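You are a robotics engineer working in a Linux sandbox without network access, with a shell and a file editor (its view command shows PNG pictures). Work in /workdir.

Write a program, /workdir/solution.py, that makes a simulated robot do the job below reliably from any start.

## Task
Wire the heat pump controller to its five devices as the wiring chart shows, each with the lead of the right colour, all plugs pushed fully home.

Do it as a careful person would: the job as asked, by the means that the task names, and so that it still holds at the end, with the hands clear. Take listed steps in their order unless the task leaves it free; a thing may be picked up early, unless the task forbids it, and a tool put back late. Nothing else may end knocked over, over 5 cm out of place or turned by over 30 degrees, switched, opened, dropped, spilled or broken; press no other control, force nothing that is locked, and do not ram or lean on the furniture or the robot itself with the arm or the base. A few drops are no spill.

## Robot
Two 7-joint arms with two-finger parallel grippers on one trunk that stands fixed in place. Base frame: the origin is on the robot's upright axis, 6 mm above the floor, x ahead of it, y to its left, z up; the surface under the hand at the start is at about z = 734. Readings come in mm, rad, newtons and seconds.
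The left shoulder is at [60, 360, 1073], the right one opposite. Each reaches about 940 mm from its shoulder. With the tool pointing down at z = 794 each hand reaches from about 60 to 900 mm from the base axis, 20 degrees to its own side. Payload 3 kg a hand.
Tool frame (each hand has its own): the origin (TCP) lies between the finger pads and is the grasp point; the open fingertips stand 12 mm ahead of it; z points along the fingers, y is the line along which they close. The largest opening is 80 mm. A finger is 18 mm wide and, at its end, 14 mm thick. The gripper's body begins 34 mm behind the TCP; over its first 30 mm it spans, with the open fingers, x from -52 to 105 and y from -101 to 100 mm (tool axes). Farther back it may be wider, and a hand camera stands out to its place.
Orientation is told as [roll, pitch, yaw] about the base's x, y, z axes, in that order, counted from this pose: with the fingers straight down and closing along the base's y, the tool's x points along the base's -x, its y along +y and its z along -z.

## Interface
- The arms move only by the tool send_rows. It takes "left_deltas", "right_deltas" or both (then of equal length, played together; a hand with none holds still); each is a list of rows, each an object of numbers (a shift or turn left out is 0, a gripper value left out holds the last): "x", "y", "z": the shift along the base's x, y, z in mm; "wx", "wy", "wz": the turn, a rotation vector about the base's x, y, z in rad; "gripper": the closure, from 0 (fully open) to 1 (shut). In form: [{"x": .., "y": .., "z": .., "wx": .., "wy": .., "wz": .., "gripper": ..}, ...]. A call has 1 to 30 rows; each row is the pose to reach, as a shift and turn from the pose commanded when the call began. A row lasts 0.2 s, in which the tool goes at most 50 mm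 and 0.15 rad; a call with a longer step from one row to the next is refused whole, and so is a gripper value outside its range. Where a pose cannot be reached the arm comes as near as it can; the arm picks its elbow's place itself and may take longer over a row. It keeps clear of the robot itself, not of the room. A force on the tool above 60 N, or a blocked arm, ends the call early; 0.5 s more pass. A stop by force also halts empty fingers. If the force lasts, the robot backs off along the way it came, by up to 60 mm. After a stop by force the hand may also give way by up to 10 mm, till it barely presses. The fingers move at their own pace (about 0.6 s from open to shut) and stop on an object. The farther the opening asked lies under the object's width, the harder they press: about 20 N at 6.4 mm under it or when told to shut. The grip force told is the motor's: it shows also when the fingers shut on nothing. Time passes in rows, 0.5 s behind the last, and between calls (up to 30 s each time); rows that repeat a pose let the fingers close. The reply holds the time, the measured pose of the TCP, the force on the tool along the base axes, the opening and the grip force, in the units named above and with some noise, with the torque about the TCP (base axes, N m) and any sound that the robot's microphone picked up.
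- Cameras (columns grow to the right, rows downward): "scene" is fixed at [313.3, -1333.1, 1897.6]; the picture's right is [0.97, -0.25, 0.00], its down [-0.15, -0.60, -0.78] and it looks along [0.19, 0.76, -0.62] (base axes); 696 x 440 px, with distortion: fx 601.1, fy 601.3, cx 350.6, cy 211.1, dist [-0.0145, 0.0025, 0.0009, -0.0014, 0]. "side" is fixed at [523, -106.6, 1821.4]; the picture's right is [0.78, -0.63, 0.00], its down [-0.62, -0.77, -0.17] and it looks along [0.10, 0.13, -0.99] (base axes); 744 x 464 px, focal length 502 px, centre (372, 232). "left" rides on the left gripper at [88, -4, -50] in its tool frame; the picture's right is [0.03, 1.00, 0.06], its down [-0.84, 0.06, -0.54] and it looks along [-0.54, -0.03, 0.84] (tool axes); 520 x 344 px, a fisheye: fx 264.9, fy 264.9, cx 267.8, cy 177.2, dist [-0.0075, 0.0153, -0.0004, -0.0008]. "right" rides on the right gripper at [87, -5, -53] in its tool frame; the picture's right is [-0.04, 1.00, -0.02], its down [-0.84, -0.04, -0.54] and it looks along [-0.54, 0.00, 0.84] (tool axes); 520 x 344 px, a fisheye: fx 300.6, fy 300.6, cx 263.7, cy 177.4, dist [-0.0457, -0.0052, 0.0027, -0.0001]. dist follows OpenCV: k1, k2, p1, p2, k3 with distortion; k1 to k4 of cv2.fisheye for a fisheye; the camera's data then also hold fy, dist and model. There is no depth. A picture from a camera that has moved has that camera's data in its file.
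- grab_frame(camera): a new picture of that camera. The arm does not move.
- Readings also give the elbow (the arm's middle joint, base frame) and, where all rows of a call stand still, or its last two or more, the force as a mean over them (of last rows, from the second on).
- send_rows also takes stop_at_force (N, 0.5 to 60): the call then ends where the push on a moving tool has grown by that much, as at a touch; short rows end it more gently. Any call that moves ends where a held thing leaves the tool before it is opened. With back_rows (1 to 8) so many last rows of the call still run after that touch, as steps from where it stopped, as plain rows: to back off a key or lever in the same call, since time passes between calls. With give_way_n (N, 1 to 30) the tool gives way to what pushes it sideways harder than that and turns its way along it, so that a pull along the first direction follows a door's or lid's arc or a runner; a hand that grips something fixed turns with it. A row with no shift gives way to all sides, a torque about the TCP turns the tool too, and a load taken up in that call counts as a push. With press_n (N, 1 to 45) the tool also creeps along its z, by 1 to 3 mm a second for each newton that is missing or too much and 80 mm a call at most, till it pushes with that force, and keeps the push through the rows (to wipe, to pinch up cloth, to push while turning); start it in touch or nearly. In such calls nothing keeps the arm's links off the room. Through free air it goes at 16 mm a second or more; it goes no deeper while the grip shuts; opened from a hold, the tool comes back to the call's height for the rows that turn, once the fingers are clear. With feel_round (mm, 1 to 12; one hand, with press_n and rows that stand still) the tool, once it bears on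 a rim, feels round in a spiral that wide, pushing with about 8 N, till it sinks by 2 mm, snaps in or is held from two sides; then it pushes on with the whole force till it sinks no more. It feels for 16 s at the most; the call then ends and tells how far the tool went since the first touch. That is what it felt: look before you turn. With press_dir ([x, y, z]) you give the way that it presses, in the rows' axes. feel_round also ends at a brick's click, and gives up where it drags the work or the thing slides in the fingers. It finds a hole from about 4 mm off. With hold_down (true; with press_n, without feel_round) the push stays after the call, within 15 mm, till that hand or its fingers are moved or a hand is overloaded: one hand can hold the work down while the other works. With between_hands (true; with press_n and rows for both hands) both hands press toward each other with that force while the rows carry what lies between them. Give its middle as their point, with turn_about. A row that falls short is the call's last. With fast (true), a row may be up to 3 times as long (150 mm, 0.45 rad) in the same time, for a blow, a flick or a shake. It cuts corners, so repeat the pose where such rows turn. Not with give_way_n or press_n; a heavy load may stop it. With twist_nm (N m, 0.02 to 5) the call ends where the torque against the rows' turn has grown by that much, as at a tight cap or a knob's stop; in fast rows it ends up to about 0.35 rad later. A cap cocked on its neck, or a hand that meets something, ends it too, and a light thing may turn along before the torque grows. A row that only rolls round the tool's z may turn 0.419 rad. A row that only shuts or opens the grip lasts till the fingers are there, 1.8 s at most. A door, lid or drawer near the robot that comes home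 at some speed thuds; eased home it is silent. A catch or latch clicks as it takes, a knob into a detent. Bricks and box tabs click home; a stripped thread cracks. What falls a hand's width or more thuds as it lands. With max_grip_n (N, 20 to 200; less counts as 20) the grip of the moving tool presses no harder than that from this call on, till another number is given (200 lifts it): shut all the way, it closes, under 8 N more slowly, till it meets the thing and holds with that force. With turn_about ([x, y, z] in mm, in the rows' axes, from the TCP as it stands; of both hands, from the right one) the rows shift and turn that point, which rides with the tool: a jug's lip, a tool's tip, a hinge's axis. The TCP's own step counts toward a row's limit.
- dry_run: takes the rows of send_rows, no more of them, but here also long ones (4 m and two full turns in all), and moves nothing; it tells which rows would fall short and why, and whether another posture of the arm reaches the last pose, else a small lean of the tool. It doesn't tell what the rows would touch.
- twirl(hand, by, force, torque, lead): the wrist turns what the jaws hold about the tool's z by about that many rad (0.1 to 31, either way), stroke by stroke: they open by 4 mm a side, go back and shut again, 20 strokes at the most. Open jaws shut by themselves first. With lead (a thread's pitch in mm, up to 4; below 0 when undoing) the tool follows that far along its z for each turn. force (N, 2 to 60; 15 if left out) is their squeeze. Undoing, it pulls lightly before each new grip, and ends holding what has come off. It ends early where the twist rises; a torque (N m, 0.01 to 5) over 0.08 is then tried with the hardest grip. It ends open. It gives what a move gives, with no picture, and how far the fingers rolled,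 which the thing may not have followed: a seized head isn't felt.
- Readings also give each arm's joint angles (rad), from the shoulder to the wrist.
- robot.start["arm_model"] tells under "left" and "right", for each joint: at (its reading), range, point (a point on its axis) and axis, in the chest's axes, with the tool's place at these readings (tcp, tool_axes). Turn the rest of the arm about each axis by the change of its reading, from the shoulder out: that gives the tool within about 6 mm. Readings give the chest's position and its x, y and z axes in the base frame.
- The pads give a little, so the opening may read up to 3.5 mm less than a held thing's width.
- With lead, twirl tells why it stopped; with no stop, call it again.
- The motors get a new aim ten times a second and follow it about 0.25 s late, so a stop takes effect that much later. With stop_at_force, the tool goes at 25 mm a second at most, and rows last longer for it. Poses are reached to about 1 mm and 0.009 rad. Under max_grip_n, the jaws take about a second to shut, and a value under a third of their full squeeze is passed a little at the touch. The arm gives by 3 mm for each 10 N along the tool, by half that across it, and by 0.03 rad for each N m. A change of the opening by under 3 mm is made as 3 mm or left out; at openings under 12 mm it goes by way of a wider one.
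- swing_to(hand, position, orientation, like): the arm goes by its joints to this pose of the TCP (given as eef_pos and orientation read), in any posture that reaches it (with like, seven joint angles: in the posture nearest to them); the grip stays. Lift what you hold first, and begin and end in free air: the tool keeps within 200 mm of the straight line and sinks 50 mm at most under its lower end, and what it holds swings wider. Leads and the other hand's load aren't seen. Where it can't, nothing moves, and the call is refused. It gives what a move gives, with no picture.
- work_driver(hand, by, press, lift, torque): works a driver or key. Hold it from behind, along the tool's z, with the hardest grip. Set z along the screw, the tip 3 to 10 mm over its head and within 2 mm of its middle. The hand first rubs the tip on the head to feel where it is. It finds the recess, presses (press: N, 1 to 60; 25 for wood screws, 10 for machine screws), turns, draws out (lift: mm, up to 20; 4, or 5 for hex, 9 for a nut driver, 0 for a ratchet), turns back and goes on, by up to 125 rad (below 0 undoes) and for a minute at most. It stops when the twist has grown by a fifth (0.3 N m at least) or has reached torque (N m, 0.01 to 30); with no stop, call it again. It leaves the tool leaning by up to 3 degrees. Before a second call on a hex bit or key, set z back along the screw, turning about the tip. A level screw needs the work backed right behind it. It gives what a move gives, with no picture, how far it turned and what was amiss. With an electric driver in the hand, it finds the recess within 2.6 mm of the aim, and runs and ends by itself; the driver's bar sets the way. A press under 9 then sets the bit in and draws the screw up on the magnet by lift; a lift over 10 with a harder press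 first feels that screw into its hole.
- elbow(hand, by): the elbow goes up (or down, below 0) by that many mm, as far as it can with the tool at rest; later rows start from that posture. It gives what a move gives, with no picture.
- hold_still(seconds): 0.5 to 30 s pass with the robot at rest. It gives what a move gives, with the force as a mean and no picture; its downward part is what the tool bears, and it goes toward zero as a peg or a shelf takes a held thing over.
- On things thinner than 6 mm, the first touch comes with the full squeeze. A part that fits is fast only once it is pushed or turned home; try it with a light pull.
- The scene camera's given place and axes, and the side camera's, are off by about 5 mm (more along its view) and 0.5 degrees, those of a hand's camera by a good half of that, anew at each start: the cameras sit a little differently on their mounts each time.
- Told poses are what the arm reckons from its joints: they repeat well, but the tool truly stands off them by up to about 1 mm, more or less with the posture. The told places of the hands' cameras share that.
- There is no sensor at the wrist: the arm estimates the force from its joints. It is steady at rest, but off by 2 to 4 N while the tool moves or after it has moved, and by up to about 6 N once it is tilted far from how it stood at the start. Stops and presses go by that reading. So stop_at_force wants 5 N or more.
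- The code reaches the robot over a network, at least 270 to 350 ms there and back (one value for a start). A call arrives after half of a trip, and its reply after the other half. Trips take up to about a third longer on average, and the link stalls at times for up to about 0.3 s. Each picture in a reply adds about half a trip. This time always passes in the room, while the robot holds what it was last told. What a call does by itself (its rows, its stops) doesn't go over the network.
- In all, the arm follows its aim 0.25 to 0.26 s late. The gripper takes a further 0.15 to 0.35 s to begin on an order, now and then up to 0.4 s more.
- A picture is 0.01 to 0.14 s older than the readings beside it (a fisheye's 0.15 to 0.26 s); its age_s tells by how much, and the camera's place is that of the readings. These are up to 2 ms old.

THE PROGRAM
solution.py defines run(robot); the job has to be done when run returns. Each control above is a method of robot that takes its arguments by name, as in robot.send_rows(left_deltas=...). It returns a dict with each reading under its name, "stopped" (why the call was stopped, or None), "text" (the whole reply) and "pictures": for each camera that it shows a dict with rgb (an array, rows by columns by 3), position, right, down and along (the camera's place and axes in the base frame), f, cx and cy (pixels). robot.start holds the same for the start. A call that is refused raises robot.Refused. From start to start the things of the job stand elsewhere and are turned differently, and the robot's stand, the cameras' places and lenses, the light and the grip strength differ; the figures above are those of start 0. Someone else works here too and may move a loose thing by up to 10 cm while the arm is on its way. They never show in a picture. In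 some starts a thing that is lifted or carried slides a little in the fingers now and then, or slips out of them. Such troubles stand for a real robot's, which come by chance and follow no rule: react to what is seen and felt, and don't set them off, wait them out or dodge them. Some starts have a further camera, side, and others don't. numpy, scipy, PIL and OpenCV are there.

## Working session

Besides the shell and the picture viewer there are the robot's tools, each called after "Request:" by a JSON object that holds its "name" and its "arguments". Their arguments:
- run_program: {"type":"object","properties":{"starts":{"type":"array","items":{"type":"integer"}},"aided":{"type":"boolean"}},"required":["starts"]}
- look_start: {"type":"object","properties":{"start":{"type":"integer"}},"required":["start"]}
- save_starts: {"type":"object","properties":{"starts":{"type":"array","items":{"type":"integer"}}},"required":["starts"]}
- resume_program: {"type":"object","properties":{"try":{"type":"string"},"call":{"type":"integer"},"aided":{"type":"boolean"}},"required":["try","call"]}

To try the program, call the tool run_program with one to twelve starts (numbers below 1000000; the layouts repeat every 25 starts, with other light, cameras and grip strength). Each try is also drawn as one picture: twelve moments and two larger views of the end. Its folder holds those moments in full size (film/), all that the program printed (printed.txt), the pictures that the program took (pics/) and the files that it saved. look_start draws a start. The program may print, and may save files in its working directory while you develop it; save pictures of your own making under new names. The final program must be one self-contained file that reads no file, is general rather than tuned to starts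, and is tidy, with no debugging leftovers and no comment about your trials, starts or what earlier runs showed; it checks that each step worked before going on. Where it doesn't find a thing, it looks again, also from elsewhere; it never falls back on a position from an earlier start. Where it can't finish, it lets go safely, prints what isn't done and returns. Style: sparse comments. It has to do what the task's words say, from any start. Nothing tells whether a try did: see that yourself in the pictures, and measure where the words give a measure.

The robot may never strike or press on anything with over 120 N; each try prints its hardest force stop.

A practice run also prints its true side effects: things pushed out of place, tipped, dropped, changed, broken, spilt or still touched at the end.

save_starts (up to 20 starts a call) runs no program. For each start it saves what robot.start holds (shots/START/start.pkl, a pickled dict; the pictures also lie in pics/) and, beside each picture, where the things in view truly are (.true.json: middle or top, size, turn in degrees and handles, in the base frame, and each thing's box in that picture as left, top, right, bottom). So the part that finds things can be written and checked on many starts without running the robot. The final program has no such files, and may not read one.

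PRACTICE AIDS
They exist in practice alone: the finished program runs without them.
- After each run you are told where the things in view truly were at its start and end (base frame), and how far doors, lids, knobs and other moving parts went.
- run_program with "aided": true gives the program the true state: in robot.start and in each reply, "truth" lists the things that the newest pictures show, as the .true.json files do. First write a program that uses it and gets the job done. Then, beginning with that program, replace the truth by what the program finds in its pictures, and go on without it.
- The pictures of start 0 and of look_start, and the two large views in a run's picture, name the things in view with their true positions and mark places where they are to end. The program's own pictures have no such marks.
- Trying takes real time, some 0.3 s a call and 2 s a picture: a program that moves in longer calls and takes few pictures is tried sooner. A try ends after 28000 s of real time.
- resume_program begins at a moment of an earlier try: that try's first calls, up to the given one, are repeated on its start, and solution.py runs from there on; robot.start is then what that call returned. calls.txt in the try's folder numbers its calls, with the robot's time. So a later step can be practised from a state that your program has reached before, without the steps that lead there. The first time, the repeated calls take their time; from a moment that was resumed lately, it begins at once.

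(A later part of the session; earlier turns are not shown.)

Request:
{"name": "run_program", "arguments": {"starts": [124,125,126,127,128,129,130,131,132,133,134,135]}}

```text
start 124: the program ran to its end; ended at 1451 s after 603 calls; force stops 0; side effects: none; picture: runs/025_start124/film.png
truly, at the start (base frame, mm): green lead middle [553.0, 388.0, 744.0]; green plug middle [568.0, 249.0, 748.0], turned -164.0 degrees; green plug middle [590.0, 265.0, 748.0], turned -172.0 degrees; red lead middle [682.0, 208.0, 744.0]; red plug middle [686.0, 93.0, 748.0], turned -149.0 degrees; red plug middle [731.0, 68.0, 748.0], turned -175.0 degrees; yellow lead middle [524.0, 164.0, 743.0]; yellow plug middle [621.0, 98.0, 748.0], turned -152.0 degrees; yellow plug middle [611.0, 55.0, 748.0], turned -129.0 degrees; blue lead middle [690.0, -226.0, 744.0]; blue plug middle [643.0, -100.0, 748.0], turned -3.0 degrees; blue plug middle [762.0, -92.0, 748.0], turned -25.0 degrees; white lead middle [617.0, -256.0, 744.0]; white plug middle [573.0, -117.0, 748.0], turned 14.0 degrees; white plug middle [596.0, -143.0, 748.0], turned 31.0 degrees; liquid receiver middle [893.0, 512.0, 821.0], turned 104.0 degrees
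truly, at the end (base frame, mm): green lead middle [674.0, -60.0, 770.0]; green plug middle [764.0, -206.0, 783.0], turned -87.0 degrees; green plug middle [747.0, 115.0, 783.0], turned -86.0 degrees; red lead middle [620.0, 212.0, 757.0]; red plug middle [739.0, 273.0, 783.0], turned -87.0 degrees; red plug middle [744.0, 162.0, 783.0], turned -88.0 degrees; yellow lead middle [672.0, -138.0, 770.0]; yellow plug middle [752.0, 21.0, 783.0], turned -87.0 degrees; yellow plug middle [768.0, -296.0, 783.0], turned -88.0 degrees; blue lead middle [651.0, 222.0, 772.0]; blue plug middle [749.0, 69.0, 783.0], turned -88.0 degrees; blue plug middle [733.0, 383.0, 783.0], turned -87.0 degrees; white lead middle [636.0, -64.0, 761.0]; white plug middle [759.0, -121.0, 783.0], turned -87.0 degrees; white plug middle [754.0, -26.0, 783.0], turned -86.0 degrees

start 125: the program ran to its end; ended at 1343 s after 545 calls; force stops 0; side effects: none; picture: runs/025_start125/film.png
truly, at the start (base frame, mm): green lead middle [531.0, 241.0, 736.0]; green plug middle [583.0, 105.0, 741.0], turned -139.0 degrees; green plug middle [580.0, 143.0, 741.0], turned 173.0 degrees; red lead middle [662.0, 200.0, 737.0]; red plug middle [711.0, 65.0, 741.0], turned -143.0 degrees; red plug middle [756.0, 109.0, 741.0], turned -137.0 degrees; yellow lead middle [642.0, -10.0, 737.0]; yellow plug middle [577.0, -125.0, 741.0], turned 154.0 degrees; yellow plug middle [626.0, -150.0, 741.0], turned 160.0 degrees; blue lead middle [715.0, -285.0, 738.0]; blue plug middle [777.0, -153.0, 741.0], turned -17.0 degrees; blue plug middle [796.0, -194.0, 741.0], turned -28.0 degrees; white lead middle [681.0, -369.0, 737.0]; white plug middle [602.0, -263.0, 741.0],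 turned 11.0 degrees; white plug middle [701.0, -220.0, 742.0], turned 2.0 degrees
truly, at the end (base frame, mm): green lead middle [713.0, -119.0, 763.0]; green plug middle [770.0, 46.0, 777.0], turned -83.0 degrees; green plug middle [803.0, -274.0, 777.0], turned -87.0 degrees; red lead middle [640.0, 125.0, 752.0]; red plug middle [753.0, 202.0, 777.0], turned -83.0 degrees; red plug middle [765.0, 94.0, 778.0], turned -84.0 degrees; yellow lead middle [695.0, -218.0, 763.0]; yellow plug middle [814.0, -364.0, 777.0], turned -85.0 degrees; yellow plug middle [780.0, -49.0, 778.0], turned -84.0 degrees; blue lead middle [699.0, 154.0, 772.0]; blue plug middle [741.0, 311.0, 778.0], turned -83.0 degrees; blue plug middle [775.0, -1.0, 777.0], turned -85.0 degrees; white lead middle [669.0, -178.0, 761.0]; white plug middle [785.0, -97.0, 777.0], turned -84.0 degrees; white plug middle [795.0, -191.0, 777.0], turned -84.0 degrees

start 126: the program ran to its end; ended at 1139 s after 475 calls; force stops 0; side effects: none; picture: runs/025_start126/film.png
truly, at the start (base frame, mm): green lead middle [540.0, 406.0, 745.0]; green plug middle [550.0, 269.0, 748.0], turned -165.0 degrees; green plug middle [563.0, 281.0, 749.0], turned -157.0 degrees; red lead middle [630.0, 222.0, 744.0]; red plug middle [631.0, 85.0, 748.0], turned -170.0 degrees; red plug middle [674.0, 93.0, 748.0], turned -170.0 degrees; yellow lead middle [568.0, 70.0, 744.0]; yellow plug middle [540.0, -61.0, 748.0], turned -177.0 degrees; yellow plug middle [602.0, -67.0, 748.0], turned -167.0 degrees; blue lead middle [686.0, -136.0, 744.0]; blue plug middle [649.0, -5.0, 748.0], turned 7.0 degrees; blue plug middle [693.0, 0.0, 748.0], turned 7.0 degrees; white lead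 middle [591.0, -278.0, 744.0]; white plug middle [588.0, -128.0, 748.0], turned 4.0 degrees; white plug middle [616.0, -171.0, 748.0], turned 26.0 degrees; gas torch middle [1012.0, -187.0, 845.0], turned -69.0 degrees
truly, at the end (base frame, mm): green lead middle [660.0, -30.0, 774.0]; green plug middle [735.0, 139.0, 785.0], turned -85.0 degrees; green plug middle [757.0, -183.0, 785.0], turned -85.0 degrees; red lead middle [607.0, 231.0, 761.0]; red plug middle [731.0, 189.0, 785.0], turned -86.0 degrees; red plug middle [723.0, 295.0, 784.0], turned -85.0 degrees; yellow lead middle [679.0, -98.0, 776.0]; yellow plug middle [763.0, -273.0, 785.0], turned -87.0 degrees; yellow plug middle [741.0, 43.0, 784.0], turned 17.0 degrees; blue lead middle [634.0, 240.0, 771.0]; blue plug middle [738.0, 91.0, 785.0], turned -87.0 degrees; blue plug middle [716.0, 405.0, 785.0], turned -85.0 degrees; white lead middle [618.0, -55.0, 758.0]; white plug middle [745.0, -6.0, 785.0], turned -86.0 degrees; white plug middle [751.0, -98.0, 785.0], turned -86.0 degrees

start 127: the program ran to its end; ended at 1258 s after 537 calls; force stops 0; side effects: none; picture: runs/025_start127/film.png
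truly, at the start (base frame, mm): green lead middle [652.0, 209.0, 746.0]; green plug middle [585.0, 92.0, 750.0], turned 159.0 degrees; green plug middle [653.0, 70.0, 750.0], turned -180.0 degrees; red lead middle [669.0, -2.0, 746.0]; red plug middle [664.0, -135.0, 750.0], turned 169.0 degrees; red plug middle [734.0, -122.0, 750.0], turned -150.0 degrees; yellow lead middle [613.0, -56.0, 746.0]; yellow plug middle [597.0, -187.0, 750.0], turned -179.0 degrees; yellow plug middle [614.0, -181.0, 750.0], turned 171.0 degrees; blue lead middle [711.0, -342.0, 746.0]; blue plug middle [687.0, -229.0, 750.0], turned -17.0 degrees; blue plug middle [710.0, -196.0, 750.0], turned 20.0 degrees; white lead middle [600.0, -512.0, 746.0]; white plug middle [544.0, -384.0, 750.0], turned 15.0 degrees; white plug middle [619.0, -376.0, 750.0], turned 11.0 degrees
truly, at the end (base frame, mm): green lead middle [672.0, -255.0, 765.0]; green plug middle [756.0, -428.0, 785.0], turned -97.0 degrees; green plug middle [787.0, -109.0, 785.0], turned -95.0 degrees; red lead middle [683.0, 6.0, 762.0]; red plug middle [802.0, 49.0, 784.0], turned -93.0 degrees; red plug middle [791.0, -62.0, 785.0], turned -96.0 degrees; yellow lead middle [663.0, -340.0, 768.0]; yellow plug middle [747.0, -518.0, 785.0], turned -97.0 degrees; yellow plug middle [778.0, -201.0, 785.0], turned -95.0 degrees; blue lead middle [716.0, 14.0, 767.0]; blue plug middle [782.0, -154.0, 785.0], turned -97.0 degrees; blue plug middle [813.0, 159.0, 786.0], turned -96.0 degrees; white lead middle [647.0, -282.0, 759.0]; white plug middle [764.0, -344.0, 785.0], turned -96.0 degrees; white plug middle [773.0, -248.0, 785.0], turned -95.0 degrees

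start 128: the program ran to its end; ended at 1140 s after 479 calls; force stops 0; side effects: none; picture: runs/025_start128/film.png
truly, at the start (base frame, mm): green lead middle [601.0, 308.0, 735.0]; green plug middle [622.0, 171.0, 740.0], turned -150.0 degrees; green plug middle [696.0, 206.0, 740.0], turned -135.0 degrees; red lead middle [756.0, 169.0, 735.0]; red plug middle [713.0, 59.0, 740.0], turned -172.0 degrees; red plug middle [736.0, 22.0, 740.0], turned 164.0 degrees; yellow lead middle [668.0, -78.0, 739.0]; yellow plug middle [690.0, -185.0, 740.0], turned 165.0 degrees; yellow plug middle [732.0, -196.0, 740.0], turned 165.0 degrees; blue lead middle [642.0, -164.0, 736.0]; blue plug middle [668.0, -30.0, 740.0], turned -20.0 degrees; blue plug middle [709.0, -45.0, 740.0], turned -20.0 degrees; white lead middle [579.0, -290.0, 735.0]; white plug middle [585.0, -154.0, 740.0], turned -12.0 degrees; white plug middle [629.0, -163.0, 740.0], turned -12.0 degrees; leak-finder spray middle [877.0, -450.0, 826.0], turned -115.0 degrees
truly, at the end (base frame, mm): green lead middle [673.0, -86.0, 764.0]; green plug middle [776.0, 67.0, 777.0], turned -94.0 degrees; green plug middle [744.0, -255.0, 777.0], turned -95.0 degrees; red lead middle [670.0, 189.0, 750.0]; red plug middle [782.0, 116.0, 776.0], turned -96.0 degrees; red plug middle [793.0, 222.0, 777.0], turned -95.0 degrees; yellow lead middle [650.0, -184.0, 757.0]; yellow plug middle [734.0, -344.0, 776.0], turned -97.0 degrees; yellow plug middle [767.0, -30.0, 777.0], turned -96.0 degrees; blue lead middle [704.0, 187.0, 760.0]; blue plug middle [772.0, 19.0, 777.0], turned -94.0 degrees; blue plug middle [804.0, 332.0, 777.0], turned -96.0 degrees; white lead middle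 [627.0, -112.0, 750.0]; white plug middle [762.0, -79.0, 776.0], turned -96.0 degrees; white plug middle [752.0, -170.0, 777.0], turned -96.0 degrees

start 129: the program ran to its end; ended at 1287 s after 534 calls; force stops 0; side effects: none; picture: runs/025_start129/film.png
truly, at the start (base frame, mm): green lead middle [576.0, 329.0, 746.0]; green plug middle [583.0, 187.0, 750.0], turned -164.0 degrees; green plug middle [611.0, 209.0, 750.0], turned 175.0 degrees; red lead middle [754.0, 134.0, 746.0]; red plug middle [708.0, 34.0, 750.0], turned 172.0 degrees; red plug middle [743.0, -9.0, 751.0], turned 116.0 degrees; yellow lead middle [646.0, 2.0, 746.0]; yellow plug middle [582.0, -105.0, 750.0], turned 128.0 degrees; yellow plug middle [664.0, -139.0, 750.0], turned 175.0 degrees; blue lead middle [724.0, -270.0, 746.0]; blue plug middle [685.0, -151.0, 750.0], turned 1.0 degrees; blue plug middle [735.0, -125.0, 750.0], turned 7.0 degrees; white lead middle [613.0, -376.0, 749.0]; white plug middle [607.0, -285.0, 750.0], turned 46.0 degrees; white plug middle [647.0, -238.0, 751.0], turned -22.0 degrees
truly, at the end (base frame, mm): green lead middle [702.0, -133.0, 767.0]; green plug middle [782.0, 48.0, 786.0], turned -88.0 degrees; green plug middle [788.0, -274.0, 786.0], turned -89.0 degrees; red lead middle [661.0, 160.0, 771.0]; red plug middle [779.0, 206.0, 786.0], turned -88.0 degrees; red plug middle [781.0, 94.0, 785.0], turned 91.0 degrees; yellow lead middle [713.0, -199.0, 763.0]; yellow plug middle [790.0, -364.0, 786.0], turned -90.0 degrees; yellow plug middle [784.0, -45.0, 786.0], turned -89.0 degrees; blue lead middle [696.0, 127.0, 801.0]; blue plug middle [783.0, 1.0, 786.0], turned -88.0 degrees; blue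 plug middle [777.0, 316.0, 786.0], turned -89.0 degrees; white lead middle [669.0, -125.0, 760.0]; white plug middle [787.0, -189.0, 786.0], turned -89.0 degrees; white plug middle [785.0, -92.0, 786.0], turned -89.0 degrees

start 130: the program ran to its end; ended at 1136 s after 463 calls; force stops 0; side effects: none; picture: runs/025_start130/film.png
truly, at the start (base frame, mm): green lead middle [681.0, 317.0, 743.0]; green plug middle [625.0, 220.0, 748.0], turned 175.0 degrees; green plug middle [570.0, 228.0, 748.0], turned 141.0 degrees; red lead middle [700.0, 124.0, 743.0]; red plug middle [708.0, -24.0, 748.0], turned 155.0 degrees; red plug middle [703.0, 32.0, 748.0], turned 146.0 degrees; yellow lead middle [580.0, 44.0, 743.0]; yellow plug middle [583.0, -93.0, 748.0], turned -179.0 degrees; yellow plug middle [636.0, -80.0, 748.0], turned -161.0 degrees; blue lead middle [752.0, -219.0, 743.0]; blue plug middle [704.0, -116.0, 748.0], turned 21.0 degrees; blue plug middle [718.0, -73.0, 748.0], turned 33.0 degrees; white lead middle [717.0, -401.0, 743.0]; white plug middle [638.0, -291.0, 748.0], turned 60.0 degrees; white plug middle [688.0, -273.0, 748.0], turned 7.0 degrees
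truly, at the end (base frame, mm): green lead middle [699.0, -73.0, 785.0]; green plug middle [788.0, -262.0, 785.0], turned -89.0 degrees; green plug middle [774.0, 61.0, 785.0], turned -88.0 degrees; red lead middle [650.0, 128.0, 768.0]; red plug middle [767.0, 217.0, 784.0], turned 93.0 degrees; red plug middle [772.0, 110.0, 785.0], turned 92.0 degrees; yellow lead middle [682.0, -200.0, 762.0]; yellow plug middle [792.0, -352.0, 785.0], turned -88.0 degrees; yellow plug middle [779.0, -37.0, 785.0], turned -87.0 degrees; blue lead middle [706.0, 148.0, 783.0]; blue plug middle [776.0, 12.0, 784.0], turned -88.0 degrees; blue plug middle [762.0, 327.0, 785.0], turned -89.0 degrees; white lead middle [655.0, -122.0, 757.0]; white plug middle [781.0, -86.0, 785.0], turned -87.0 degrees; white plug middle [785.0, -178.0, 785.0], turned -88.0 degrees

start 131: the program ran to its end; ended at 1054 s after 412 calls; force stops 0; side effects: none; picture: runs/025_start131/film.png
truly, at the start (base frame, mm): green lead middle [660.0, 257.0, 746.0]; green plug middle [559.0, 192.0, 750.0], turned 142.0 degrees; green plug middle [588.0, 121.0, 750.0], turned 135.0 degrees; red lead middle [719.0, 114.0, 746.0]; red plug middle [653.0, -8.0, 750.0], turned 156.0 degrees; red plug middle [718.0, -23.0, 750.0], turned 175.0 degrees; yellow lead middle [559.0, 25.0, 746.0]; yellow plug middle [605.0, -103.0, 750.0], turned -151.0 degrees; yellow plug middle [643.0, -82.0, 750.0], turned -151.0 degrees; blue lead middle [704.0, -299.0, 746.0]; blue plug middle [743.0, -164.0, 750.0], turned -30.0 degrees; blue plug middle [761.0, -188.0, 750.0], turned -38.0 degrees; white lead middle [693.0, -344.0, 747.0]; white plug middle [579.0, -302.0, 750.0], turned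 30.0 degrees; white plug middle [622.0, -202.0, 750.0], turned 49.0 degrees; spray can middle [951.0, 251.0, 843.0], turned 67.0 degrees
truly, at the end (base frame, mm): green lead middle [670.0, -192.0, 769.0]; green plug middle [759.0, -32.0, 786.0], turned -88.0 degrees; green plug middle [764.0, -354.0, 786.0], turned -2.0 degrees; red lead middle [638.0, 72.0, 759.0]; red plug middle [757.0, 125.0, 786.0], turned -89.0 degrees; red plug middle [759.0, 17.0, 786.0], turned -90.0 degrees; yellow lead middle [660.0, -289.0, 768.0]; yellow plug middle [766.0, -444.0, 786.0], turned -90.0 degrees; yellow plug middle [761.0, -128.0, 787.0], turned -89.0 degrees; blue lead middle [656.0, 67.0, 768.0]; blue plug middle [755.0, 235.0, 787.0], turned -89.0 degrees; blue plug middle [760.0, -80.0, 786.0], turned -89.0 degrees; white lead middle [642.0, -214.0, 764.0]; white plug middle [763.0, -270.0, 786.0], turned -89.0 degrees; white plug middle [762.0, -176.0, 786.0], turned -89.0 degrees

start 132: the program ran to its end; ended at 1115 s after 457 calls; force stops 0; side effects: none; picture: runs/025_start132/film.png
truly, at the start (base frame, mm): green lead middle [655.0, 325.0, 733.0]; green plug middle [592.0, 225.0, 737.0], turned 174.0 degrees; green plug middle [627.0, 181.0, 737.0], turned -174.0 degrees; red lead middle [724.0, 202.0, 733.0]; red plug middle [635.0, 78.0, 737.0], turned 147.0 degrees; red plug middle [745.0, 79.0, 737.0], turned 135.0 degrees; yellow lead middle [561.0, 39.0, 732.0]; yellow plug middle [567.0, -98.0, 737.0], turned -168.0 degrees; yellow plug middle [636.0, -75.0, 737.0], turned -137.0 degrees; blue lead middle [732.0, -146.0, 733.0]; blue plug middle [680.0, -22.0, 737.0], turned 22.0 degrees; blue plug middle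 [734.0, -9.0, 737.0], turned 28.0 degrees; white lead middle [540.0, -409.0, 731.0]; white plug middle [543.0, -258.0, 737.0], turned -21.0 degrees; white plug middle [596.0, -308.0, 737.0], turned 15.0 degrees; spray can middle [952.0, 382.0, 830.0], turned 140.0 degrees
truly, at the end (base frame, mm): green lead middle [680.0, -124.0, 758.0]; green plug middle [776.0, 29.0, 774.0], turned -93.0 degrees; green plug middle [759.0, -294.0, 773.0], turned -93.0 degrees; red lead middle [660.0, 132.0, 748.0]; red plug middle [784.0, 185.0, 774.0], turned -93.0 degrees; red plug middle [779.0, 78.0, 774.0], turned -94.0 degrees; yellow lead middle [660.0, -220.0, 748.0]; yellow plug middle [754.0, -384.0, 774.0], turned -94.0 degrees; yellow plug middle [771.0, -68.0, 774.0], turned -93.0 degrees; blue lead middle [680.0, 145.0, 753.0]; blue plug middle [790.0, 295.0, 774.0], turned -92.0 degrees; blue plug middle [773.0, -19.0, 774.0], turned -93.0 degrees; white lead middle [644.0, -151.0, 751.0]; white plug middle [763.0, -209.0, 774.0], turned -93.0 degrees; white plug middle [768.0, -117.0, 774.0], turned -92.0 degrees

start 133: the program ran to its end; ended at 1377 s after 551 calls; force stops 0; side effects: none; picture: runs/025_start133/film.png
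truly, at the start (base frame, mm): green lead middle [664.0, 385.0, 746.0]; green plug middle [599.0, 274.0, 750.0], turned 161.0 degrees; green plug middle [610.0, 258.0, 750.0], turned 146.0 degrees; red lead middle [782.0, 160.0, 777.0]; red plug middle [705.0, 64.0, 750.0], turned 144.0 degrees; red plug middle [740.0, 38.0, 750.0], turned 144.0 degrees; yellow lead middle [670.0, 148.0, 746.0]; yellow plug middle [625.0, 18.0, 750.0], turned 160.0 degrees; yellow plug middle [647.0, 20.0, 750.0], turned 164.0 degrees; blue lead middle [722.0, -213.0, 747.0]; blue plug middle [692.0, -103.0, 750.0], turned -27.0 degrees; blue plug middle [739.0, -63.0, 750.0], turned 7.0 degrees; white lead middle [658.0, -227.0, 746.0]; white plug middle [608.0, -90.0, 750.0], turned 9.0 degrees; white plug middle [632.0, -114.0, 750.0], turned 32.0 degrees
truly, at the end (base frame, mm): green lead middle [679.0, -111.0, 766.0]; green plug middle [777.0, -273.0, 786.0], turned -95.0 degrees; green plug middle [783.0, 48.0, 786.0], turned -88.0 degrees; red lead middle [711.0, 159.0, 762.0]; red plug middle [785.0, 96.0, 786.0], turned 89.0 degrees; red plug middle [787.0, 207.0, 786.0], turned -91.0 degrees; yellow lead middle [692.0, -204.0, 773.0]; yellow plug middle [782.0, -46.0, 785.0], turned -89.0 degrees; yellow plug middle [775.0, -363.0, 785.0], turned -94.0 degrees; blue lead middle [699.0, 173.0, 784.0]; blue plug middle [783.0, 2.0, 786.0], turned -92.0 degrees; blue plug middle [789.0, 317.0, 786.0], turned 89.0 degrees; white lead middle [659.0, -146.0, 758.0]; white plug middle [779.0, -188.0, 786.0], turned -92.0 degrees; white plug middle [781.0, -93.0, 786.0], turned -91.0 degrees

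start 134: the program ran to its end; ended at 1056 s after 450 calls; force stops 0; side effects: none; picture: runs/025_start134/film.png
truly, at the start (base frame, mm): green lead middle [655.0, 366.0, 746.0]; green plug middle [591.0, 271.0, 751.0], turned 167.0 degrees; green plug middle [599.0, 229.0, 751.0], turned 151.0 degrees; red lead middle [711.0, 263.0, 746.0]; red plug middle [631.0, 153.0, 751.0], turned 136.0 degrees; red plug middle [710.0, 128.0, 751.0], turned -164.0 degrees; yellow lead middle [569.0, 65.0, 746.0]; yellow plug middle [596.0, -75.0, 751.0], turned -163.0 degrees; yellow plug middle [621.0, -49.0, 751.0], turned -168.0 degrees; blue lead middle [711.0, -217.0, 746.0]; blue plug middle [678.0, -80.0, 751.0], turned -3.0 degrees; blue plug middle [723.0, -95.0, 751.0], turned 35.0 degrees; white lead middle [607.0, -310.0, 746.0]; white plug middle [586.0, -176.0, 751.0], turned 5.0 degrees; white plug middle [635.0, -177.0, 751.0], turned -17.0 degrees
truly, at the end (base frame, mm): green lead middle [685.0, -59.0, 763.0]; green plug middle [773.0, 101.0, 786.0], turned -86.0 degrees; green plug middle [789.0, -221.0, 787.0], turned -88.0 degrees; red lead middle [649.0, 195.0, 759.0]; red plug middle [766.0, 259.0, 787.0], turned -87.0 degrees; red plug middle [771.0, 149.0, 786.0], turned -87.0 degrees; yellow lead middle [684.0, -155.0, 768.0]; yellow plug middle [793.0, -310.0, 787.0], turned -88.0 degrees; yellow plug middle [778.0, 6.0, 787.0], turned -87.0 degrees; blue lead middle [677.0, 207.0, 779.0]; blue plug middle [776.0, 54.0, 787.0], turned -88.0 degrees; blue plug middle [760.0, 369.0, 787.0], turned -87.0 degrees; white lead middle [661.0, -120.0, 765.0]; white plug middle [780.0, -41.0, 787.0], turned -87.0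 degrees; white plug middle [785.0, -136.0, 787.0], turned -87.0 degrees; poe oil bottle middle [859.0, -510.0, 854.0], turned 117.0 degrees

start 135: the program ran to its end; ended at 3555 s after 1465 calls; force stops 1, the hardest at 72 N; side effects: none; picture: runs/025_start135/film.png
truly, at the start (base frame, mm): green lead middle [601.0, 340.0, 736.0]; green plug middle [575.0, 210.0, 740.0], turned -171.0 degrees; green plug middle [658.0, 203.0, 740.0], turned -165.0 degrees; red lead middle [661.0, 231.0, 735.0]; red plug middle [721.0, 99.0, 740.0], turned -140.0 degrees; red plug middle [730.0, 131.0, 740.0], turned -165.0 degrees; yellow lead middle [623.0, 102.0, 735.0]; yellow plug middle [577.0, 35.0, 740.0], turned 168.0 degrees; yellow plug middle [582.0, -39.0, 740.0], turned 167.0 degrees; blue lead middle [601.0, -202.0, 736.0]; blue plug middle [635.0, -59.0, 740.0], turned -22.0 degrees; blue plug middle [684.0, -105.0, 740.0], turned -14.0 degrees; white lead middle [559.0, -278.0, 735.0]; white plug middle [582.0, -127.0, 740.0], turned -38.0 degrees; white plug middle [636.0, -188.0, 740.0], turned -13.0 degrees
truly, at the end (base frame, mm): green lead middle [682.0, -131.0, 779.0]; green plug middle [769.0, -268.0, 776.0], turned -93.0 degrees; green plug middle [765.0, 56.0, 776.0], turned 88.0 degrees; red lead middle [642.0, 159.0, 749.0]; red plug middle [764.0, 212.0, 776.0], turned -89.0 degrees; red plug middle [765.0, 106.0, 777.0], turned -90.0 degrees; yellow lead middle [683.0, -201.0, 770.0]; yellow plug middle [770.0, -358.0, 776.0], turned 92.0 degrees; yellow plug middle [767.0, -43.0, 776.0], turned -89.0 degrees; blue lead middle [661.0, 161.0, 752.0]; blue plug middle [763.0, 322.0, 777.0], turned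 -88.0 degrees; blue plug middle [766.0, 7.0, 777.0], turned -90.0 degrees; white lead middle [615.0, -191.0, 761.0]; white plug middle [768.0, -183.0, 777.0], turned -89.0 degrees; white plug middle [652.0, -187.0, 747.0], turned -11.0 degrees
```

```bash
cd /workdir; tail -qn1 runs/025_*/out.txt; tools/brief.sh 025 135 | cut -c1-220; cat runs/025_start135/printed.txt | tail -5
```

```text
All ten plugs are home.
All ten plugs are home.
All ten plugs are home.
All ten plugs are home.
All ten plugs are home.
All ten plugs are home.
All ten plugs are home.
All ten plugs are home.
All ten plugs are home.
All ten plugs are home.
All ten plugs are home.
The white lead has 1 of its plugs not home.ls: cannot access 'runs/021_start135': No such file or directory
```

View /workdir/runs/025_start135/film.png

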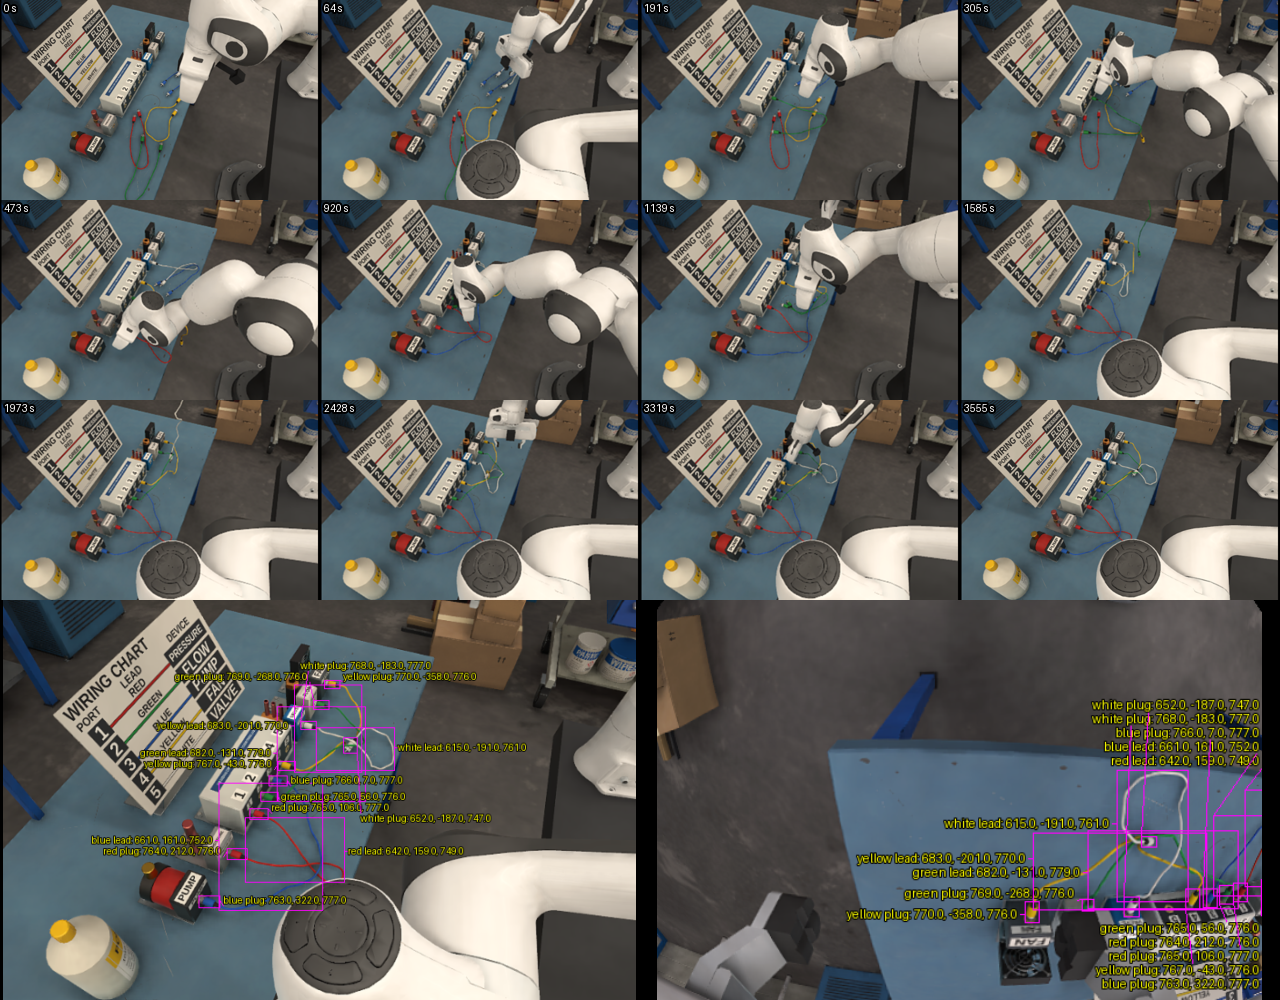

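```bash
cd /workdir && cat src/f_plan.py
```

```text
# ---------------------------------------------------------------- planning

CORD_LENGTH = 470.0
HOME_GAP = 19.7
INSERT_LEANS = (0.18, 0.26, 0.34)
HOLD_LEANS = (0.0, 0.3, -0.3, -0.55)
SIDE_ENTRIES = (20, -20, 36, -36)
BARRED = 100.0

Choice = collections.namedtuple("Choice", "pose opening point facing roomy cost")
Grip = collections.namedtuple("Grip", "hand pose opening entry point length facing cost")
Step = collections.namedtuple("Step", "action plug grip jack target cost")


def tip_drop(lean):
    """How far the fingertips reach below the TCP."""
    return 12 * np.cos(lean) + 9 * abs(np.sin(lean))


def grip_pose(row, point, yaw, lean, floor):
    """The pose that has a point between the pads, with the fingertips at least `floor` above the table."""
    rise = max((row.table + floor + tip_drop(lean) - point[2]) * (row.gap(point) < row.depth + 20), 5.0)
    return pose(point + rise * (UP - np.tan(lean) * direction(yaw)), yaw, lean)


def hand_outline():
    """Points on the lower edges of the hand in tool axes, and how each moves along y as the jaws open."""
    points = [(x, y, z, 0) for x, z in ((21, -34), (-21, -34), (28, -80), (-28, -80))
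              for y in np.linspace(-101, 101, 9)]
    for sign in (1, -1):
        points += [(x, sign * y, z, 0) for x, y, z in ((-52, 17, -46), (106, 25, -38), (70, 25, -58))]
        points += [(x, sign * y, z, sign / 2) for x in (-9, 9) for y, z in ((0, 12), (14, 12), (27, -24))]
    return np.array(points, float)


HAND_OUTLINE = hand_outline()


def hand_distances(poses, openings, points):
    """For each pose and point, the distance from the hand, which includes the room between the jaws."""
    x, y, z = np.moveaxis((points - poses[:, None, :3]) @ tool_axes(*poses[:, 3:].T), -1, 0).astype(np.float32)
    y, most = abs(y), np.maximum.reduce
    jaws = most([abs(x) - 9, y - openings[:, None] / 2 - 14 - np.clip(-0.6 * (z + 2), 0, 13), z - 12])
    body = most([abs(x) - 22, y - 101, z + 34])
    cameras = most([x - 107, -52 - x, y - 24, z + 38 + np.clip(0.64 * (100 - x), 0, 8)])
    return np.minimum.reduce([jaws, body, cameras])


def tangle(poses, openings, cords, caught, pinned):
    """The cost of coming down with cords between the fingertips (caught) or under them (pinned)."""
    tips = poses[:, :3] + 10 * tool_axes(*poses[:, 3:].T)[:, :, 2]
    x, y, z = np.moveaxis(cords - tips[:, None], -1, 0)
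    cos, sin = np.cos(poses[:, 5:]), np.sin(poses[:, 5:])
    along, across = abs(x * cos + y * sin) - 9, abs(y * cos - x * sin) - openings[:, None] / 2
    cost = np.maximum(caught * ramp(np.maximum(along, across), 3, -1),
                      pinned * ramp(np.maximum(along, across - 14), 3, -1))
    return (cost * ramp(z, -9, -5)).max(1, initial=0)


def jaw_opening(half_width, skew):
    """The opening that leaves a lane of this width at an angle between the jaws."""
    return 2 * (9 * np.tan(abs(skew)) + half_width / np.cos(skew))


def cheapest(steps):
    return min((step for step in steps if step.cost < BARRED), key=lambda step: step.cost, default=None)


class Planner:
    """Picks the next step: plug in what can be gripped well, or first move what cannot."""

    def __init__(self, row, wiring, scene, setbacks):
        self.row, self.wiring, self.scene, self.setbacks = row, wiring, scene, setbacks
        self.corners, self.places = row.corners(), {}

    def obstruction(self, poses, openings, plugs):
        """A cost for the devices, the table and the plugs that the hand would meet in each pose."""
        outline = HAND_OUTLINE[:, :3] + openings[:, None, None] * HAND_OUTLINE[:, 3:] * [0, 1, 0]
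        outline = outline @ tool_axes(*poses[:, 3:].T).transpose(0, 2, 1) + poses[:, None, :3]
        room = np.min([self.row.clearance(outline).min(1), hand_distances(poses, openings, self.corners).min(1),
                       outline[:, HAND_OUTLINE[:, 3] == 0, 2].min(1) - self.row.table - 3], 0)
        stubs = [plug.spine(-44, -22) for plug in plugs if plug not in self.scene.loose]
        spines = np.reshape([plug.spine() for plug in plugs] + stubs, (-1, 3))
        radii = np.r_[np.tile([3, 4, 7, 7, 7, 7, 7.7, 7, 3, 2], len(plugs)),
                      np.tile(np.linspace(-10, 2, 10), len(stubs))]
        nearest = (hand_distances(poses, openings, spines) - radii).min(1, initial=99)
        return np.where(room < 2.5, BARRED, ramp(room, 7, 2.5)) + 12 * ramp(nearest, 3, -4) ** 2

    def cords_near(self, plug, own, points):
        """The cord points round some places, without those along `own` that belong to the plug's lead."""
        cords = [cord[cKDTree(own).query(cord)[0] > 6] if colour == plug.colour else cord
                 for colour, cord in self.scene.cords.items()]
        cords = np.concatenate(cords)
        return cords[cKDTree(np.asarray(points)[:, :2]).query(cords[:, :2])[0] < 80]

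    def entries(self, plug, length, choices, plugs, cords, caught, pinned):
        """The ways into each choice of grip, as the shift to where the hand comes down and a cost.

        It may come straight down, push raised cords aside, or slide in over the pin past a plug that lies close."""
        poses, openings = choices.pose, choices.opening
        hover = 12.0 if length else 18.0
        low = cords[:, 2] < choices.point[0, 2] + hover - 3
        there = self.obstruction(poses, openings, plugs) + tangle(poses, openings, cords, caught * low, pinned * low)
        overhead = tangle(poses, openings, cords[~low], 7, 4.5)
        yield np.zeros((len(poses), 3)), there + overhead
        for offset in SIDE_ENTRIES if overhead.any() else ():
            entry = offset * tool_axes(*poses[:, 3:].T)[:, :, 1] + hover * UP
            beside = np.c_[poses[:, :3] + entry, poses[:, 3:]]
            yield entry, (there + 0.8 + 0.02 * abs(offset) + 2 * ~choices.roomy
                          + tangle(beside, openings, cords[~low], 7, 4.5) + self.obstruction(beside, openings, plugs))
        if not length:
            entry = np.tile(42 * direction(heading(plug.axis)) + UP, (len(poses), 1))
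            lane = [np.c_[poses[:, :3] + share * entry, poses[:, 3:]] for share in (0, 0.5, 1)]
            firm = [other for other in plugs if other not in self.scene.loose]
            yield entry, (1.3 + BARRED * (openings > 26) + self.obstruction(lane[-1], openings, plugs)
                          + self.obstruction(poses, openings, firm)
                          + np.max([tangle(part, openings, cords, caught, pinned) for part in lane], 0))

    def grips(self, plug, length, choices, *surroundings):
        """The choices of grip, so far along the cord from the plug, that each hand can reach; the best first."""
        choices = Choice(*map(np.array, zip(*choices)))
        entries, costs = map(np.array, zip(*self.entries(plug, length, choices, *surroundings)))
        entries, poses = entries[costs.argmin(0), range(costs.shape[1])], choices.pose
        costs = choices.cost + costs.min(0) + self.snare(plug, length)
        for failed in self.setbacks:
            same = np.linalg.norm(choices.point - failed.grip.point, axis=1) < 15
            costs += same * np.where(abs(wrap(poses[:, 5] - failed.grip.pose[5])) < 0.2, 1.5, 0.9)
        grips = []
        for hand in HANDS:
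            turned, spare = reach(hand, poses)
            spare = np.minimum(spare, reach(hand, np.c_[poses[:, :3] + entries, poses[:, 3:]])[1])
            total = costs + 0.5 * ramp(spare, 25, 0) + 0.1 * abs(turned[:, 5]) - 0.0005 * SIDE[hand] * poses[:, 1]
            grips += [Grip(hand, turned[k], choices.opening[k], entries[k], choices.point[k], length,
                           choices.facing[k], total[k]) for k in np.flatnonzero((spare > 0) & (costs < BARRED))]
        return sorted(grips, key=lambda grip: grip.cost)

    def tension(self, colour, other):
        """From 0 to 1: how taut two finished leads would be if they were hooked round each other."""
        middles = [self.row.side(self.row.jacks[list(self.wiring[name])]).mean() for name in (colour, other)]
        return ramp(np.ptp(middles) - CORD_LENGTH, -220, -110)

    def snare(self, plug, length):
        """A cost for the fastened leads that a loose plug would be hooked round if it were lifted by this grip."""
        cost = 0.0
        for colour, places in self.scene.overpasses(plug).items() if plug in self.scene.loose else ():
            beyond = places[places > length - 8] if length else places
            if len(beyond):
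                ends = sum(jack in self.scene.plugged for jack in self.wiring[colour])
                passes = len(places) + sum(len(self.scene.overpasses(mate)[colour]) for mate in self.mates(plug))
                cost += 0.6 * ends ** 2 * ramp(beyond.min() - length, 70, 40)
                cost += 5 * (ends == 2) * (passes % 2) * self.tension(plug.colour, colour)
        return cost

    def body_grips(self, plug, leans, facings=(1,), asides=(0,)):
        choices, skews = [], np.arange(-4, 5) * 0.19
        for lean, facing, skew, along, aside in itertools.product(leans, facings, skews, (-1, -5, 3), asides):
            yaw = heading(facing * plug.axis) + skew
            point = plug.centre + (along - 5 * abs(skew)) * plug.axis
            middle = point + aside * direction(yaw + np.pi / 2)
            cost = 2 * abs(lean) + 3 * skew ** 2 + 0.1 * abs(along + 1) + 0.12 * abs(aside) + 2 * abs(plug.rise)
            choices.append(Choice(grip_pose(self.row, middle, yaw, np.clip(lean + facing * plug.rise, -0.6, 0.5), 1.3),
                                  jaw_opening(12.2, skew), point, facing, True, cost))
        cords = self.cords_near(plug, self.scene.path(plug)[:6], [plug.centre])
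        over = ramp(cords[:, 2] - plug.centre[2], -3, 3)
        return self.grips(plug, 0.0, choices, self.others(plug), cords, 1 + 6 * over, 1.4 + 3 * over)

    def cord_grips(self, plug, places):
        """For each hand, the best grip at each of these places of the cord's path."""
        path, grips, skews = self.scene.path(plug), [], np.arange(-3, 4) * 0.33
        for k in (k for k in places if k < len(path) - 2):
            along, choices = unit(path[k - 2] - path[k + 2]), []
            doubled = any(np.linalg.norm(self.scene.path(mate)[:64 - k] - path[k], axis=1).min() < 10
                          for mate in self.mates(plug))
            for lean, facing, skew, roomy in itertools.product(HOLD_LEANS, (1, -1), skews, (False, True)):
                if not roomy or abs(skew) < 0.5:
                    cost = abs(lean) + 1.6 * skew ** 2 + 2.5 * along[2] ** 2 + 3 * doubled - 0.1 * roomy
                    choices.append(Choice(grip_pose(self.row, path[k], heading(facing * along) + skew, lean, -0.3),
                                          jaw_opening(12.5 if roomy else 6.5, skew), path[k], facing, roomy, cost))
            cords = self.cords_near(plug, path[max(k - 6, 0):k + 7], path[k:k + 1])
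            flat = 1 if k > 3 else ramp(path[k, 2] - self.row.table, 6, 4)
            found = self.grips(plug, 20.0 + 6 * k, choices, self.scene.plugs, cords, 5, 1.5 + 3 * flat)
            for hand in HANDS:
                grips += [grip for grip in found if grip.hand == hand][:1]
        return grips

    def mates(self, plug):
        return [other for other in self.others(plug) if other.colour == plug.colour]

    def others(self, plug):
        return [other for other in self.scene.plugs if other is not plug]

    def open_jacks(self, plug):
        return [jack for jack in self.wiring[plug.colour] if jack not in self.scene.plugged]

    def peril(self, plug):
        """From 0 to 1: how easily the plug could roll off the table."""
        return ramp(self.row.depth - self.row.gap(plug.centre), 70, 25)

    def spare_at_jack(self, hand, jack, lean):
        pressed = self.row.jacks[jack] - (HOME_GAP - 7) * self.row.normal + 7 * UP
        return reach(hand, pose(pressed, self.row.yaw, lean))[1][0]

    def harm(self, step):
        """A cost for how much a step would disturb the lead's other plug, or bar the way to loose plugs."""
        row, plug, cost = self.row, step.plug, 0.0
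        for mate in (mate for mate in self.mates(plug) if mate in self.scene.loose):
            if step.action == "plug_in":
                goal = row.jacks[step.jack]
                its_side = np.sign(np.cross(plug.axis, mate.centre - plug.centre)[2])
                crossed = ramp(its_side * (row.side(goal) - row.side(mate.centre)), -60, 60)
                cost += 5 * self.peril(mate) + crossed + ramp(np.linalg.norm(goal - mate.centre), 280, 450) * 2
            else:
                cost += 5 * max(self.peril(mate) - self.peril(plug), 0)
        for other in self.scene.loose:
            if step.action == "plug_in" and other is not plug:
                aside = abs(row.side(other.centre) - row.side(row.jacks[step.jack]))
                cost += 2.5 * ramp(aside, 75, 30) * ramp(row.gap(other.centre), 170, 90)
        return cost

    def insertions(self, plug, grips, jacks):
        steps = []
        for jack, hand in itertools.product(jacks, HANDS):
            if self.spare_at_jack(hand, jack, INSERT_LEANS[-1]) < 0:
                continue
            ways = []
            for grip in [grip for grip in grips if grip.hand == hand][:80]:
                lean = -grip.pose[4] - plug.rise
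                spare = self.spare_at_jack(hand, jack, lean)
                twist = 2 * ramp(abs(grip.pose[5] - self.row.yaw), 2.6, 3.8) * (len(self.open_jacks(plug)) - 0.8)
                if spare > 0 and 0.15 < lean < 0.45:
                    ways.append(Step("plug_in", plug, grip, jack, None, grip.cost + twist + ramp(spare, 12, 0)))
            steps.append(cheapest(ways))
        return list(filter(None, steps))

    def place_costs(self, plug, centres, yaws):
        """How hard the plug would be to pick up and plug in from each of these places."""
        poses = np.array([grip_pose(self.row, centre, yaw, 0.2, 1.3) for centre, yaw in zip(centres, yaws)])
        others = self.others(plug)
        cords = self.cords_near(plug, self.scene.path(plug)[:45], centres)
        openings = np.full(len(poses), 34.0)
        cost = np.minimum(self.obstruction(poses, openings, others) + tangle(poses, openings, cords, 2, 2), 6)
        things = np.concatenate([cords] + [other.spine() for other in others])
        cost += ramp(cKDTree(things[:, :2]).query(centres[:, :2])[0], 45, 10)
        gaps = self.row.gap(centres)
        cost += 2 * ramp(gaps, 115, 45) + 8 * ramp(self.row.depth - gaps, 110, 10) ** 2
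        hands = [hand for hand in HANDS
                 if any(self.spare_at_jack(hand, jack, INSERT_LEANS[-1]) > 0 for jack in self.open_jacks(plug))]
        spare = np.max([reach(hand, poses)[1] for hand in hands or HANDS], 0)
        return cost + 3 * ramp(spare, 25, 0) + 0.01 * np.maximum(-spare, 0)

    def tether_costs(self, plug, points, length):
        """A cost for taking the cord, so far from the plug, to places where it pulls at the lead's other end."""
        cost = np.zeros(len(points))
        for mate in self.mates(plug):
            slack = CORD_LENGTH - length - np.linalg.norm(points - mate.centre + 40 * mate.axis, axis=1)
            cost += ramp(slack, 120, 0) if mate in self.scene.loose else BARRED * (slack < 50)
        return cost

    def unruly(self, plug):
        """A cost for each mm that a wholly loose lead is bent out of its lie: it may flip over the table's edge."""
        mate = (self.mates(plug) or [plug])[0]
        exposed = ramp(self.row.depth - self.row.gap(mate.centre), 130, 80)
        return (len(self.open_jacks(plug)) == 2) * (0.006 + 0.025 * exposed)

    def carry(self, plug, grip):
        """The best step that lays the plug down elsewhere."""
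        row, length = self.row, grip.length
        sides = [row.side(plug.centre)] + [row.side(row.jacks[jack]) for jack in self.open_jacks(plug)]
        lanes = np.arange(max(min(sides) - 66, -400), min(max(sides) + 67, 400), 22)
        places = itertools.product(np.arange(95, row.depth - 55, 22), lanes, row.yaw + np.arange(-4, 5) * 0.5)
        centres, yaws = map(np.array, zip(*[(row.point(gap, side, 8.5), yaw) for gap, side, yaw in places]))
        points = centres - 0.95 * length * direction(yaws, 0 * yaws).T
        lean, floor = (0.0, 14) if length else (np.clip(-grip.pose[4] - grip.facing * plug.rise, -0.55, 0.36), 2.5)
        poses, spare = reach(grip.hand, [grip_pose(row, point, yaw + np.pi * (grip.facing < 0), lean, floor)
                                         for point, yaw in zip(points, yaws)])
        trail = centres - self.scene.path(plug)[:42][-1]
        moved = np.linalg.norm(centres - plug.centre, axis=1)
        if plug not in self.places:
            self.places[plug] = self.place_costs(plug, centres, yaws)
        cost = (self.places[plug] + self.tether_costs(plug, points, length)
                + self.tether_costs(plug, centres + length * UP, length)
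                + self.obstruction(poses, np.full(len(poses), 24.0), self.others(plug))
                + BARRED * (spare < 5) + 2 * ramp(row.gap(points) - row.depth, -50, 30)
                + 0.002 * moved + 3 * (moved < 30) + 0.4 * abs(wrap(yaws - np.arctan2(trail[:, 1], trail[:, 0])))
                + 0.15 * (poses[:, 5] - grip.pose[5]) ** 2 + self.unruly(plug) * np.maximum(moved - 50, 0))
        return Step("lay_down", plug, grip, None, poses[cost.argmin()], 1.2 + self.unwieldy(plug, grip) + cost.min())

    def unwieldy(self, plug, grip):
        """A grip's cost for carrying: far from the plug it gives little control, above all of a wholly loose lead."""
        tried = sum(earlier.plug.colour == plug.colour and abs(earlier.grip.length - grip.length) < 20
                    for earlier in self.setbacks)
        free_ends = len(self.open_jacks(plug))
        return grip.cost + 0.01 * grip.length + 2 * free_ends ** 2 * ramp(grip.length, 105, 190) + 0.3 * tried ** 1.5

    def steps_for(self, plug):
        steps = self.insertions(plug, self.body_grips(plug, INSERT_LEANS, asides=(0, -2.5, 2.5)), self.open_jacks(plug))
        if min((step.cost for step in steps), default=BARRED) > 2.8:
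            by_body = self.body_grips(plug, HOLD_LEANS, facings=(1, -1))
            by_cord = self.cord_grips(plug, (2, 4, *range(3, 36, 2)))
            by_cord.sort(key=lambda grip: self.unwieldy(plug, grip))
            for hand, (grips, count) in itertools.product(HANDS, ((by_body, 2), (by_cord, 3))):
                steps += [self.carry(plug, grip) for grip in [grip for grip in grips if grip.hand == hand][:count]]
        if min((step.cost for step in steps), default=BARRED) > 8:
            steps += [self.haul(mate) for mate in self.mates(plug) if mate not in self.scene.loose]
        return [step for step in steps if step and step.cost < BARRED]

    def haul(self, plug):
        """A step that draws in the cord of a seated plug whose mate cannot be seen or gripped."""
        row, steps = self.row, []
        for grip, sign in itertools.product(self.cord_grips(plug, range(22, 62, 2)), (1, -1)):
            point = row.point(150, row.side(plug.centre) + sign * min(0.62 * grip.length, 160), 10)
            target = grip_pose(row, point, grip.pose[5], 0.0, 18)
            cords = self.cords_near(plug, self.scene.path(plug), [point])
            release = target[None], np.array([20.0])
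            cost = (self.obstruction(*release, self.others(plug)) + tangle(*release, cords, 2, 2))[0]
            cost += 0.03 * max(300 - grip.length, 0) + BARRED * (reach(grip.hand, target)[1][0] < 0)
            steps.append(Step("haul_in", plug, grip, None, target, 7 + grip.cost + cost))
        return cheapest(steps)

    def push(self, jack):
        """A step that takes a plug by its boot, or else by its body, and pushes it home."""
        row, plug, grips = self.row, self.scene.plugged[jack], []
        for behind, length, opening, cost in ((10.25 * row.scale + 12, 20.0, 20.0, 0.0), (0.0, 0.0, 24.0, 2.5)):
            point = plug.centre - behind * row.normal
            choices = [Choice(grip_pose(row, point, row.yaw, lean, 0), opening, point, 1, True, cost + lean)
                       for lean in INSERT_LEANS]
            cords = self.cords_near(plug, self.scene.path(plug)[:8], [point])
            grips += self.grips(plug, length, choices, self.others(plug), cords, 2, 1)
        return cheapest([Step("push_home", plug, grip, jack, None, grip.cost) for grip in grips
                         if self.spare_at_jack(grip.hand, jack, -grip.pose[4]) > -12])

    def draw_out(self, jack):
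        """The last resort for a lead whose free end cannot be had: a step that lifts all of it by its seated end."""
        plug = self.scene.plugged[jack]
        step = cheapest(self.insertions(plug, self.body_grips(plug, INSERT_LEANS), [jack]))
        return step and step._replace(action="draw_out")

    def tries(self, colour):
        return sum(failed.plug.colour == colour for failed in self.setbacks)

    def rank(self, step, last):
        """Plugs that may fall come first, and leads whose cord would cover other plugs come late."""
        row, colour, free_ends = self.row, step.plug.colour, len(self.open_jacks(step.plug))
        span, covered = row.side(row.jacks[list(self.wiring[colour])]), 0.0
        for other in self.scene.loose:
            if other.colour != colour and span.min() - 40 < row.side(other.centre) < span.max() + 40:
                hooked = 5 * self.tension(colour, other.colour) * ramp(row.gap(other.centre), 230, 150)
                covered += 0.3 + ramp(row.gap(other.centre), 190, 70) + hooked / max(free_ends, 1) ** 3
        if step.action == "lay_down":
            covered *= 1 - 0.8 * ramp(row.gap(step.plug.centre), 70, 40)
        urgency = 4 * self.peril(step.plug) * free_ends ** 2
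        if step.action == "push_home":
            urgency = 20
        elif step.action == "haul_in":
            over_edge = row.gap(self.scene.path(step.plug)[-1]) > row.depth - 15
            urgency = 12 if over_edge and not self.mates(step.plug) else 0
        if last and last.plug.colour == colour:
            urgency += 4 if last.jack is None and step.jack is not None else 1
        return 0.7 * step.cost + 0.5 * self.harm(step) + covered - urgency + 0.4 * self.tries(colour)

    def next_step(self, unseated, last, looked_again=False):
        steps = [self.push(jack) for jack in unseated]
        steps += [self.haul(plug) for plug in self.scene.plugged.values() if not self.mates(plug)]
        for plug in self.scene.loose:
            steps.append(min(self.steps_for(plug), key=lambda step: step.cost + 0.5 * self.harm(step), default=None))
        stuck = looked_again and not any(steps)
        steps += [self.draw_out(jack) for jack, plug in self.scene.plugged.items()
                  if self.open_jacks(plug) and (stuck or self.tries(plug.colour) > 8)]
        note('options', ' '.join('%s%s%s%.1f/%.1f' % (s.plug.colour[0], s.action[0].upper(), ('%d:' % s.grip.length) * bool(s.grip.length), s.cost, self.rank(s, last)) for s in steps if s))
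        return min(filter(None, steps), key=lambda step: self.rank(step, last), default=None)
```

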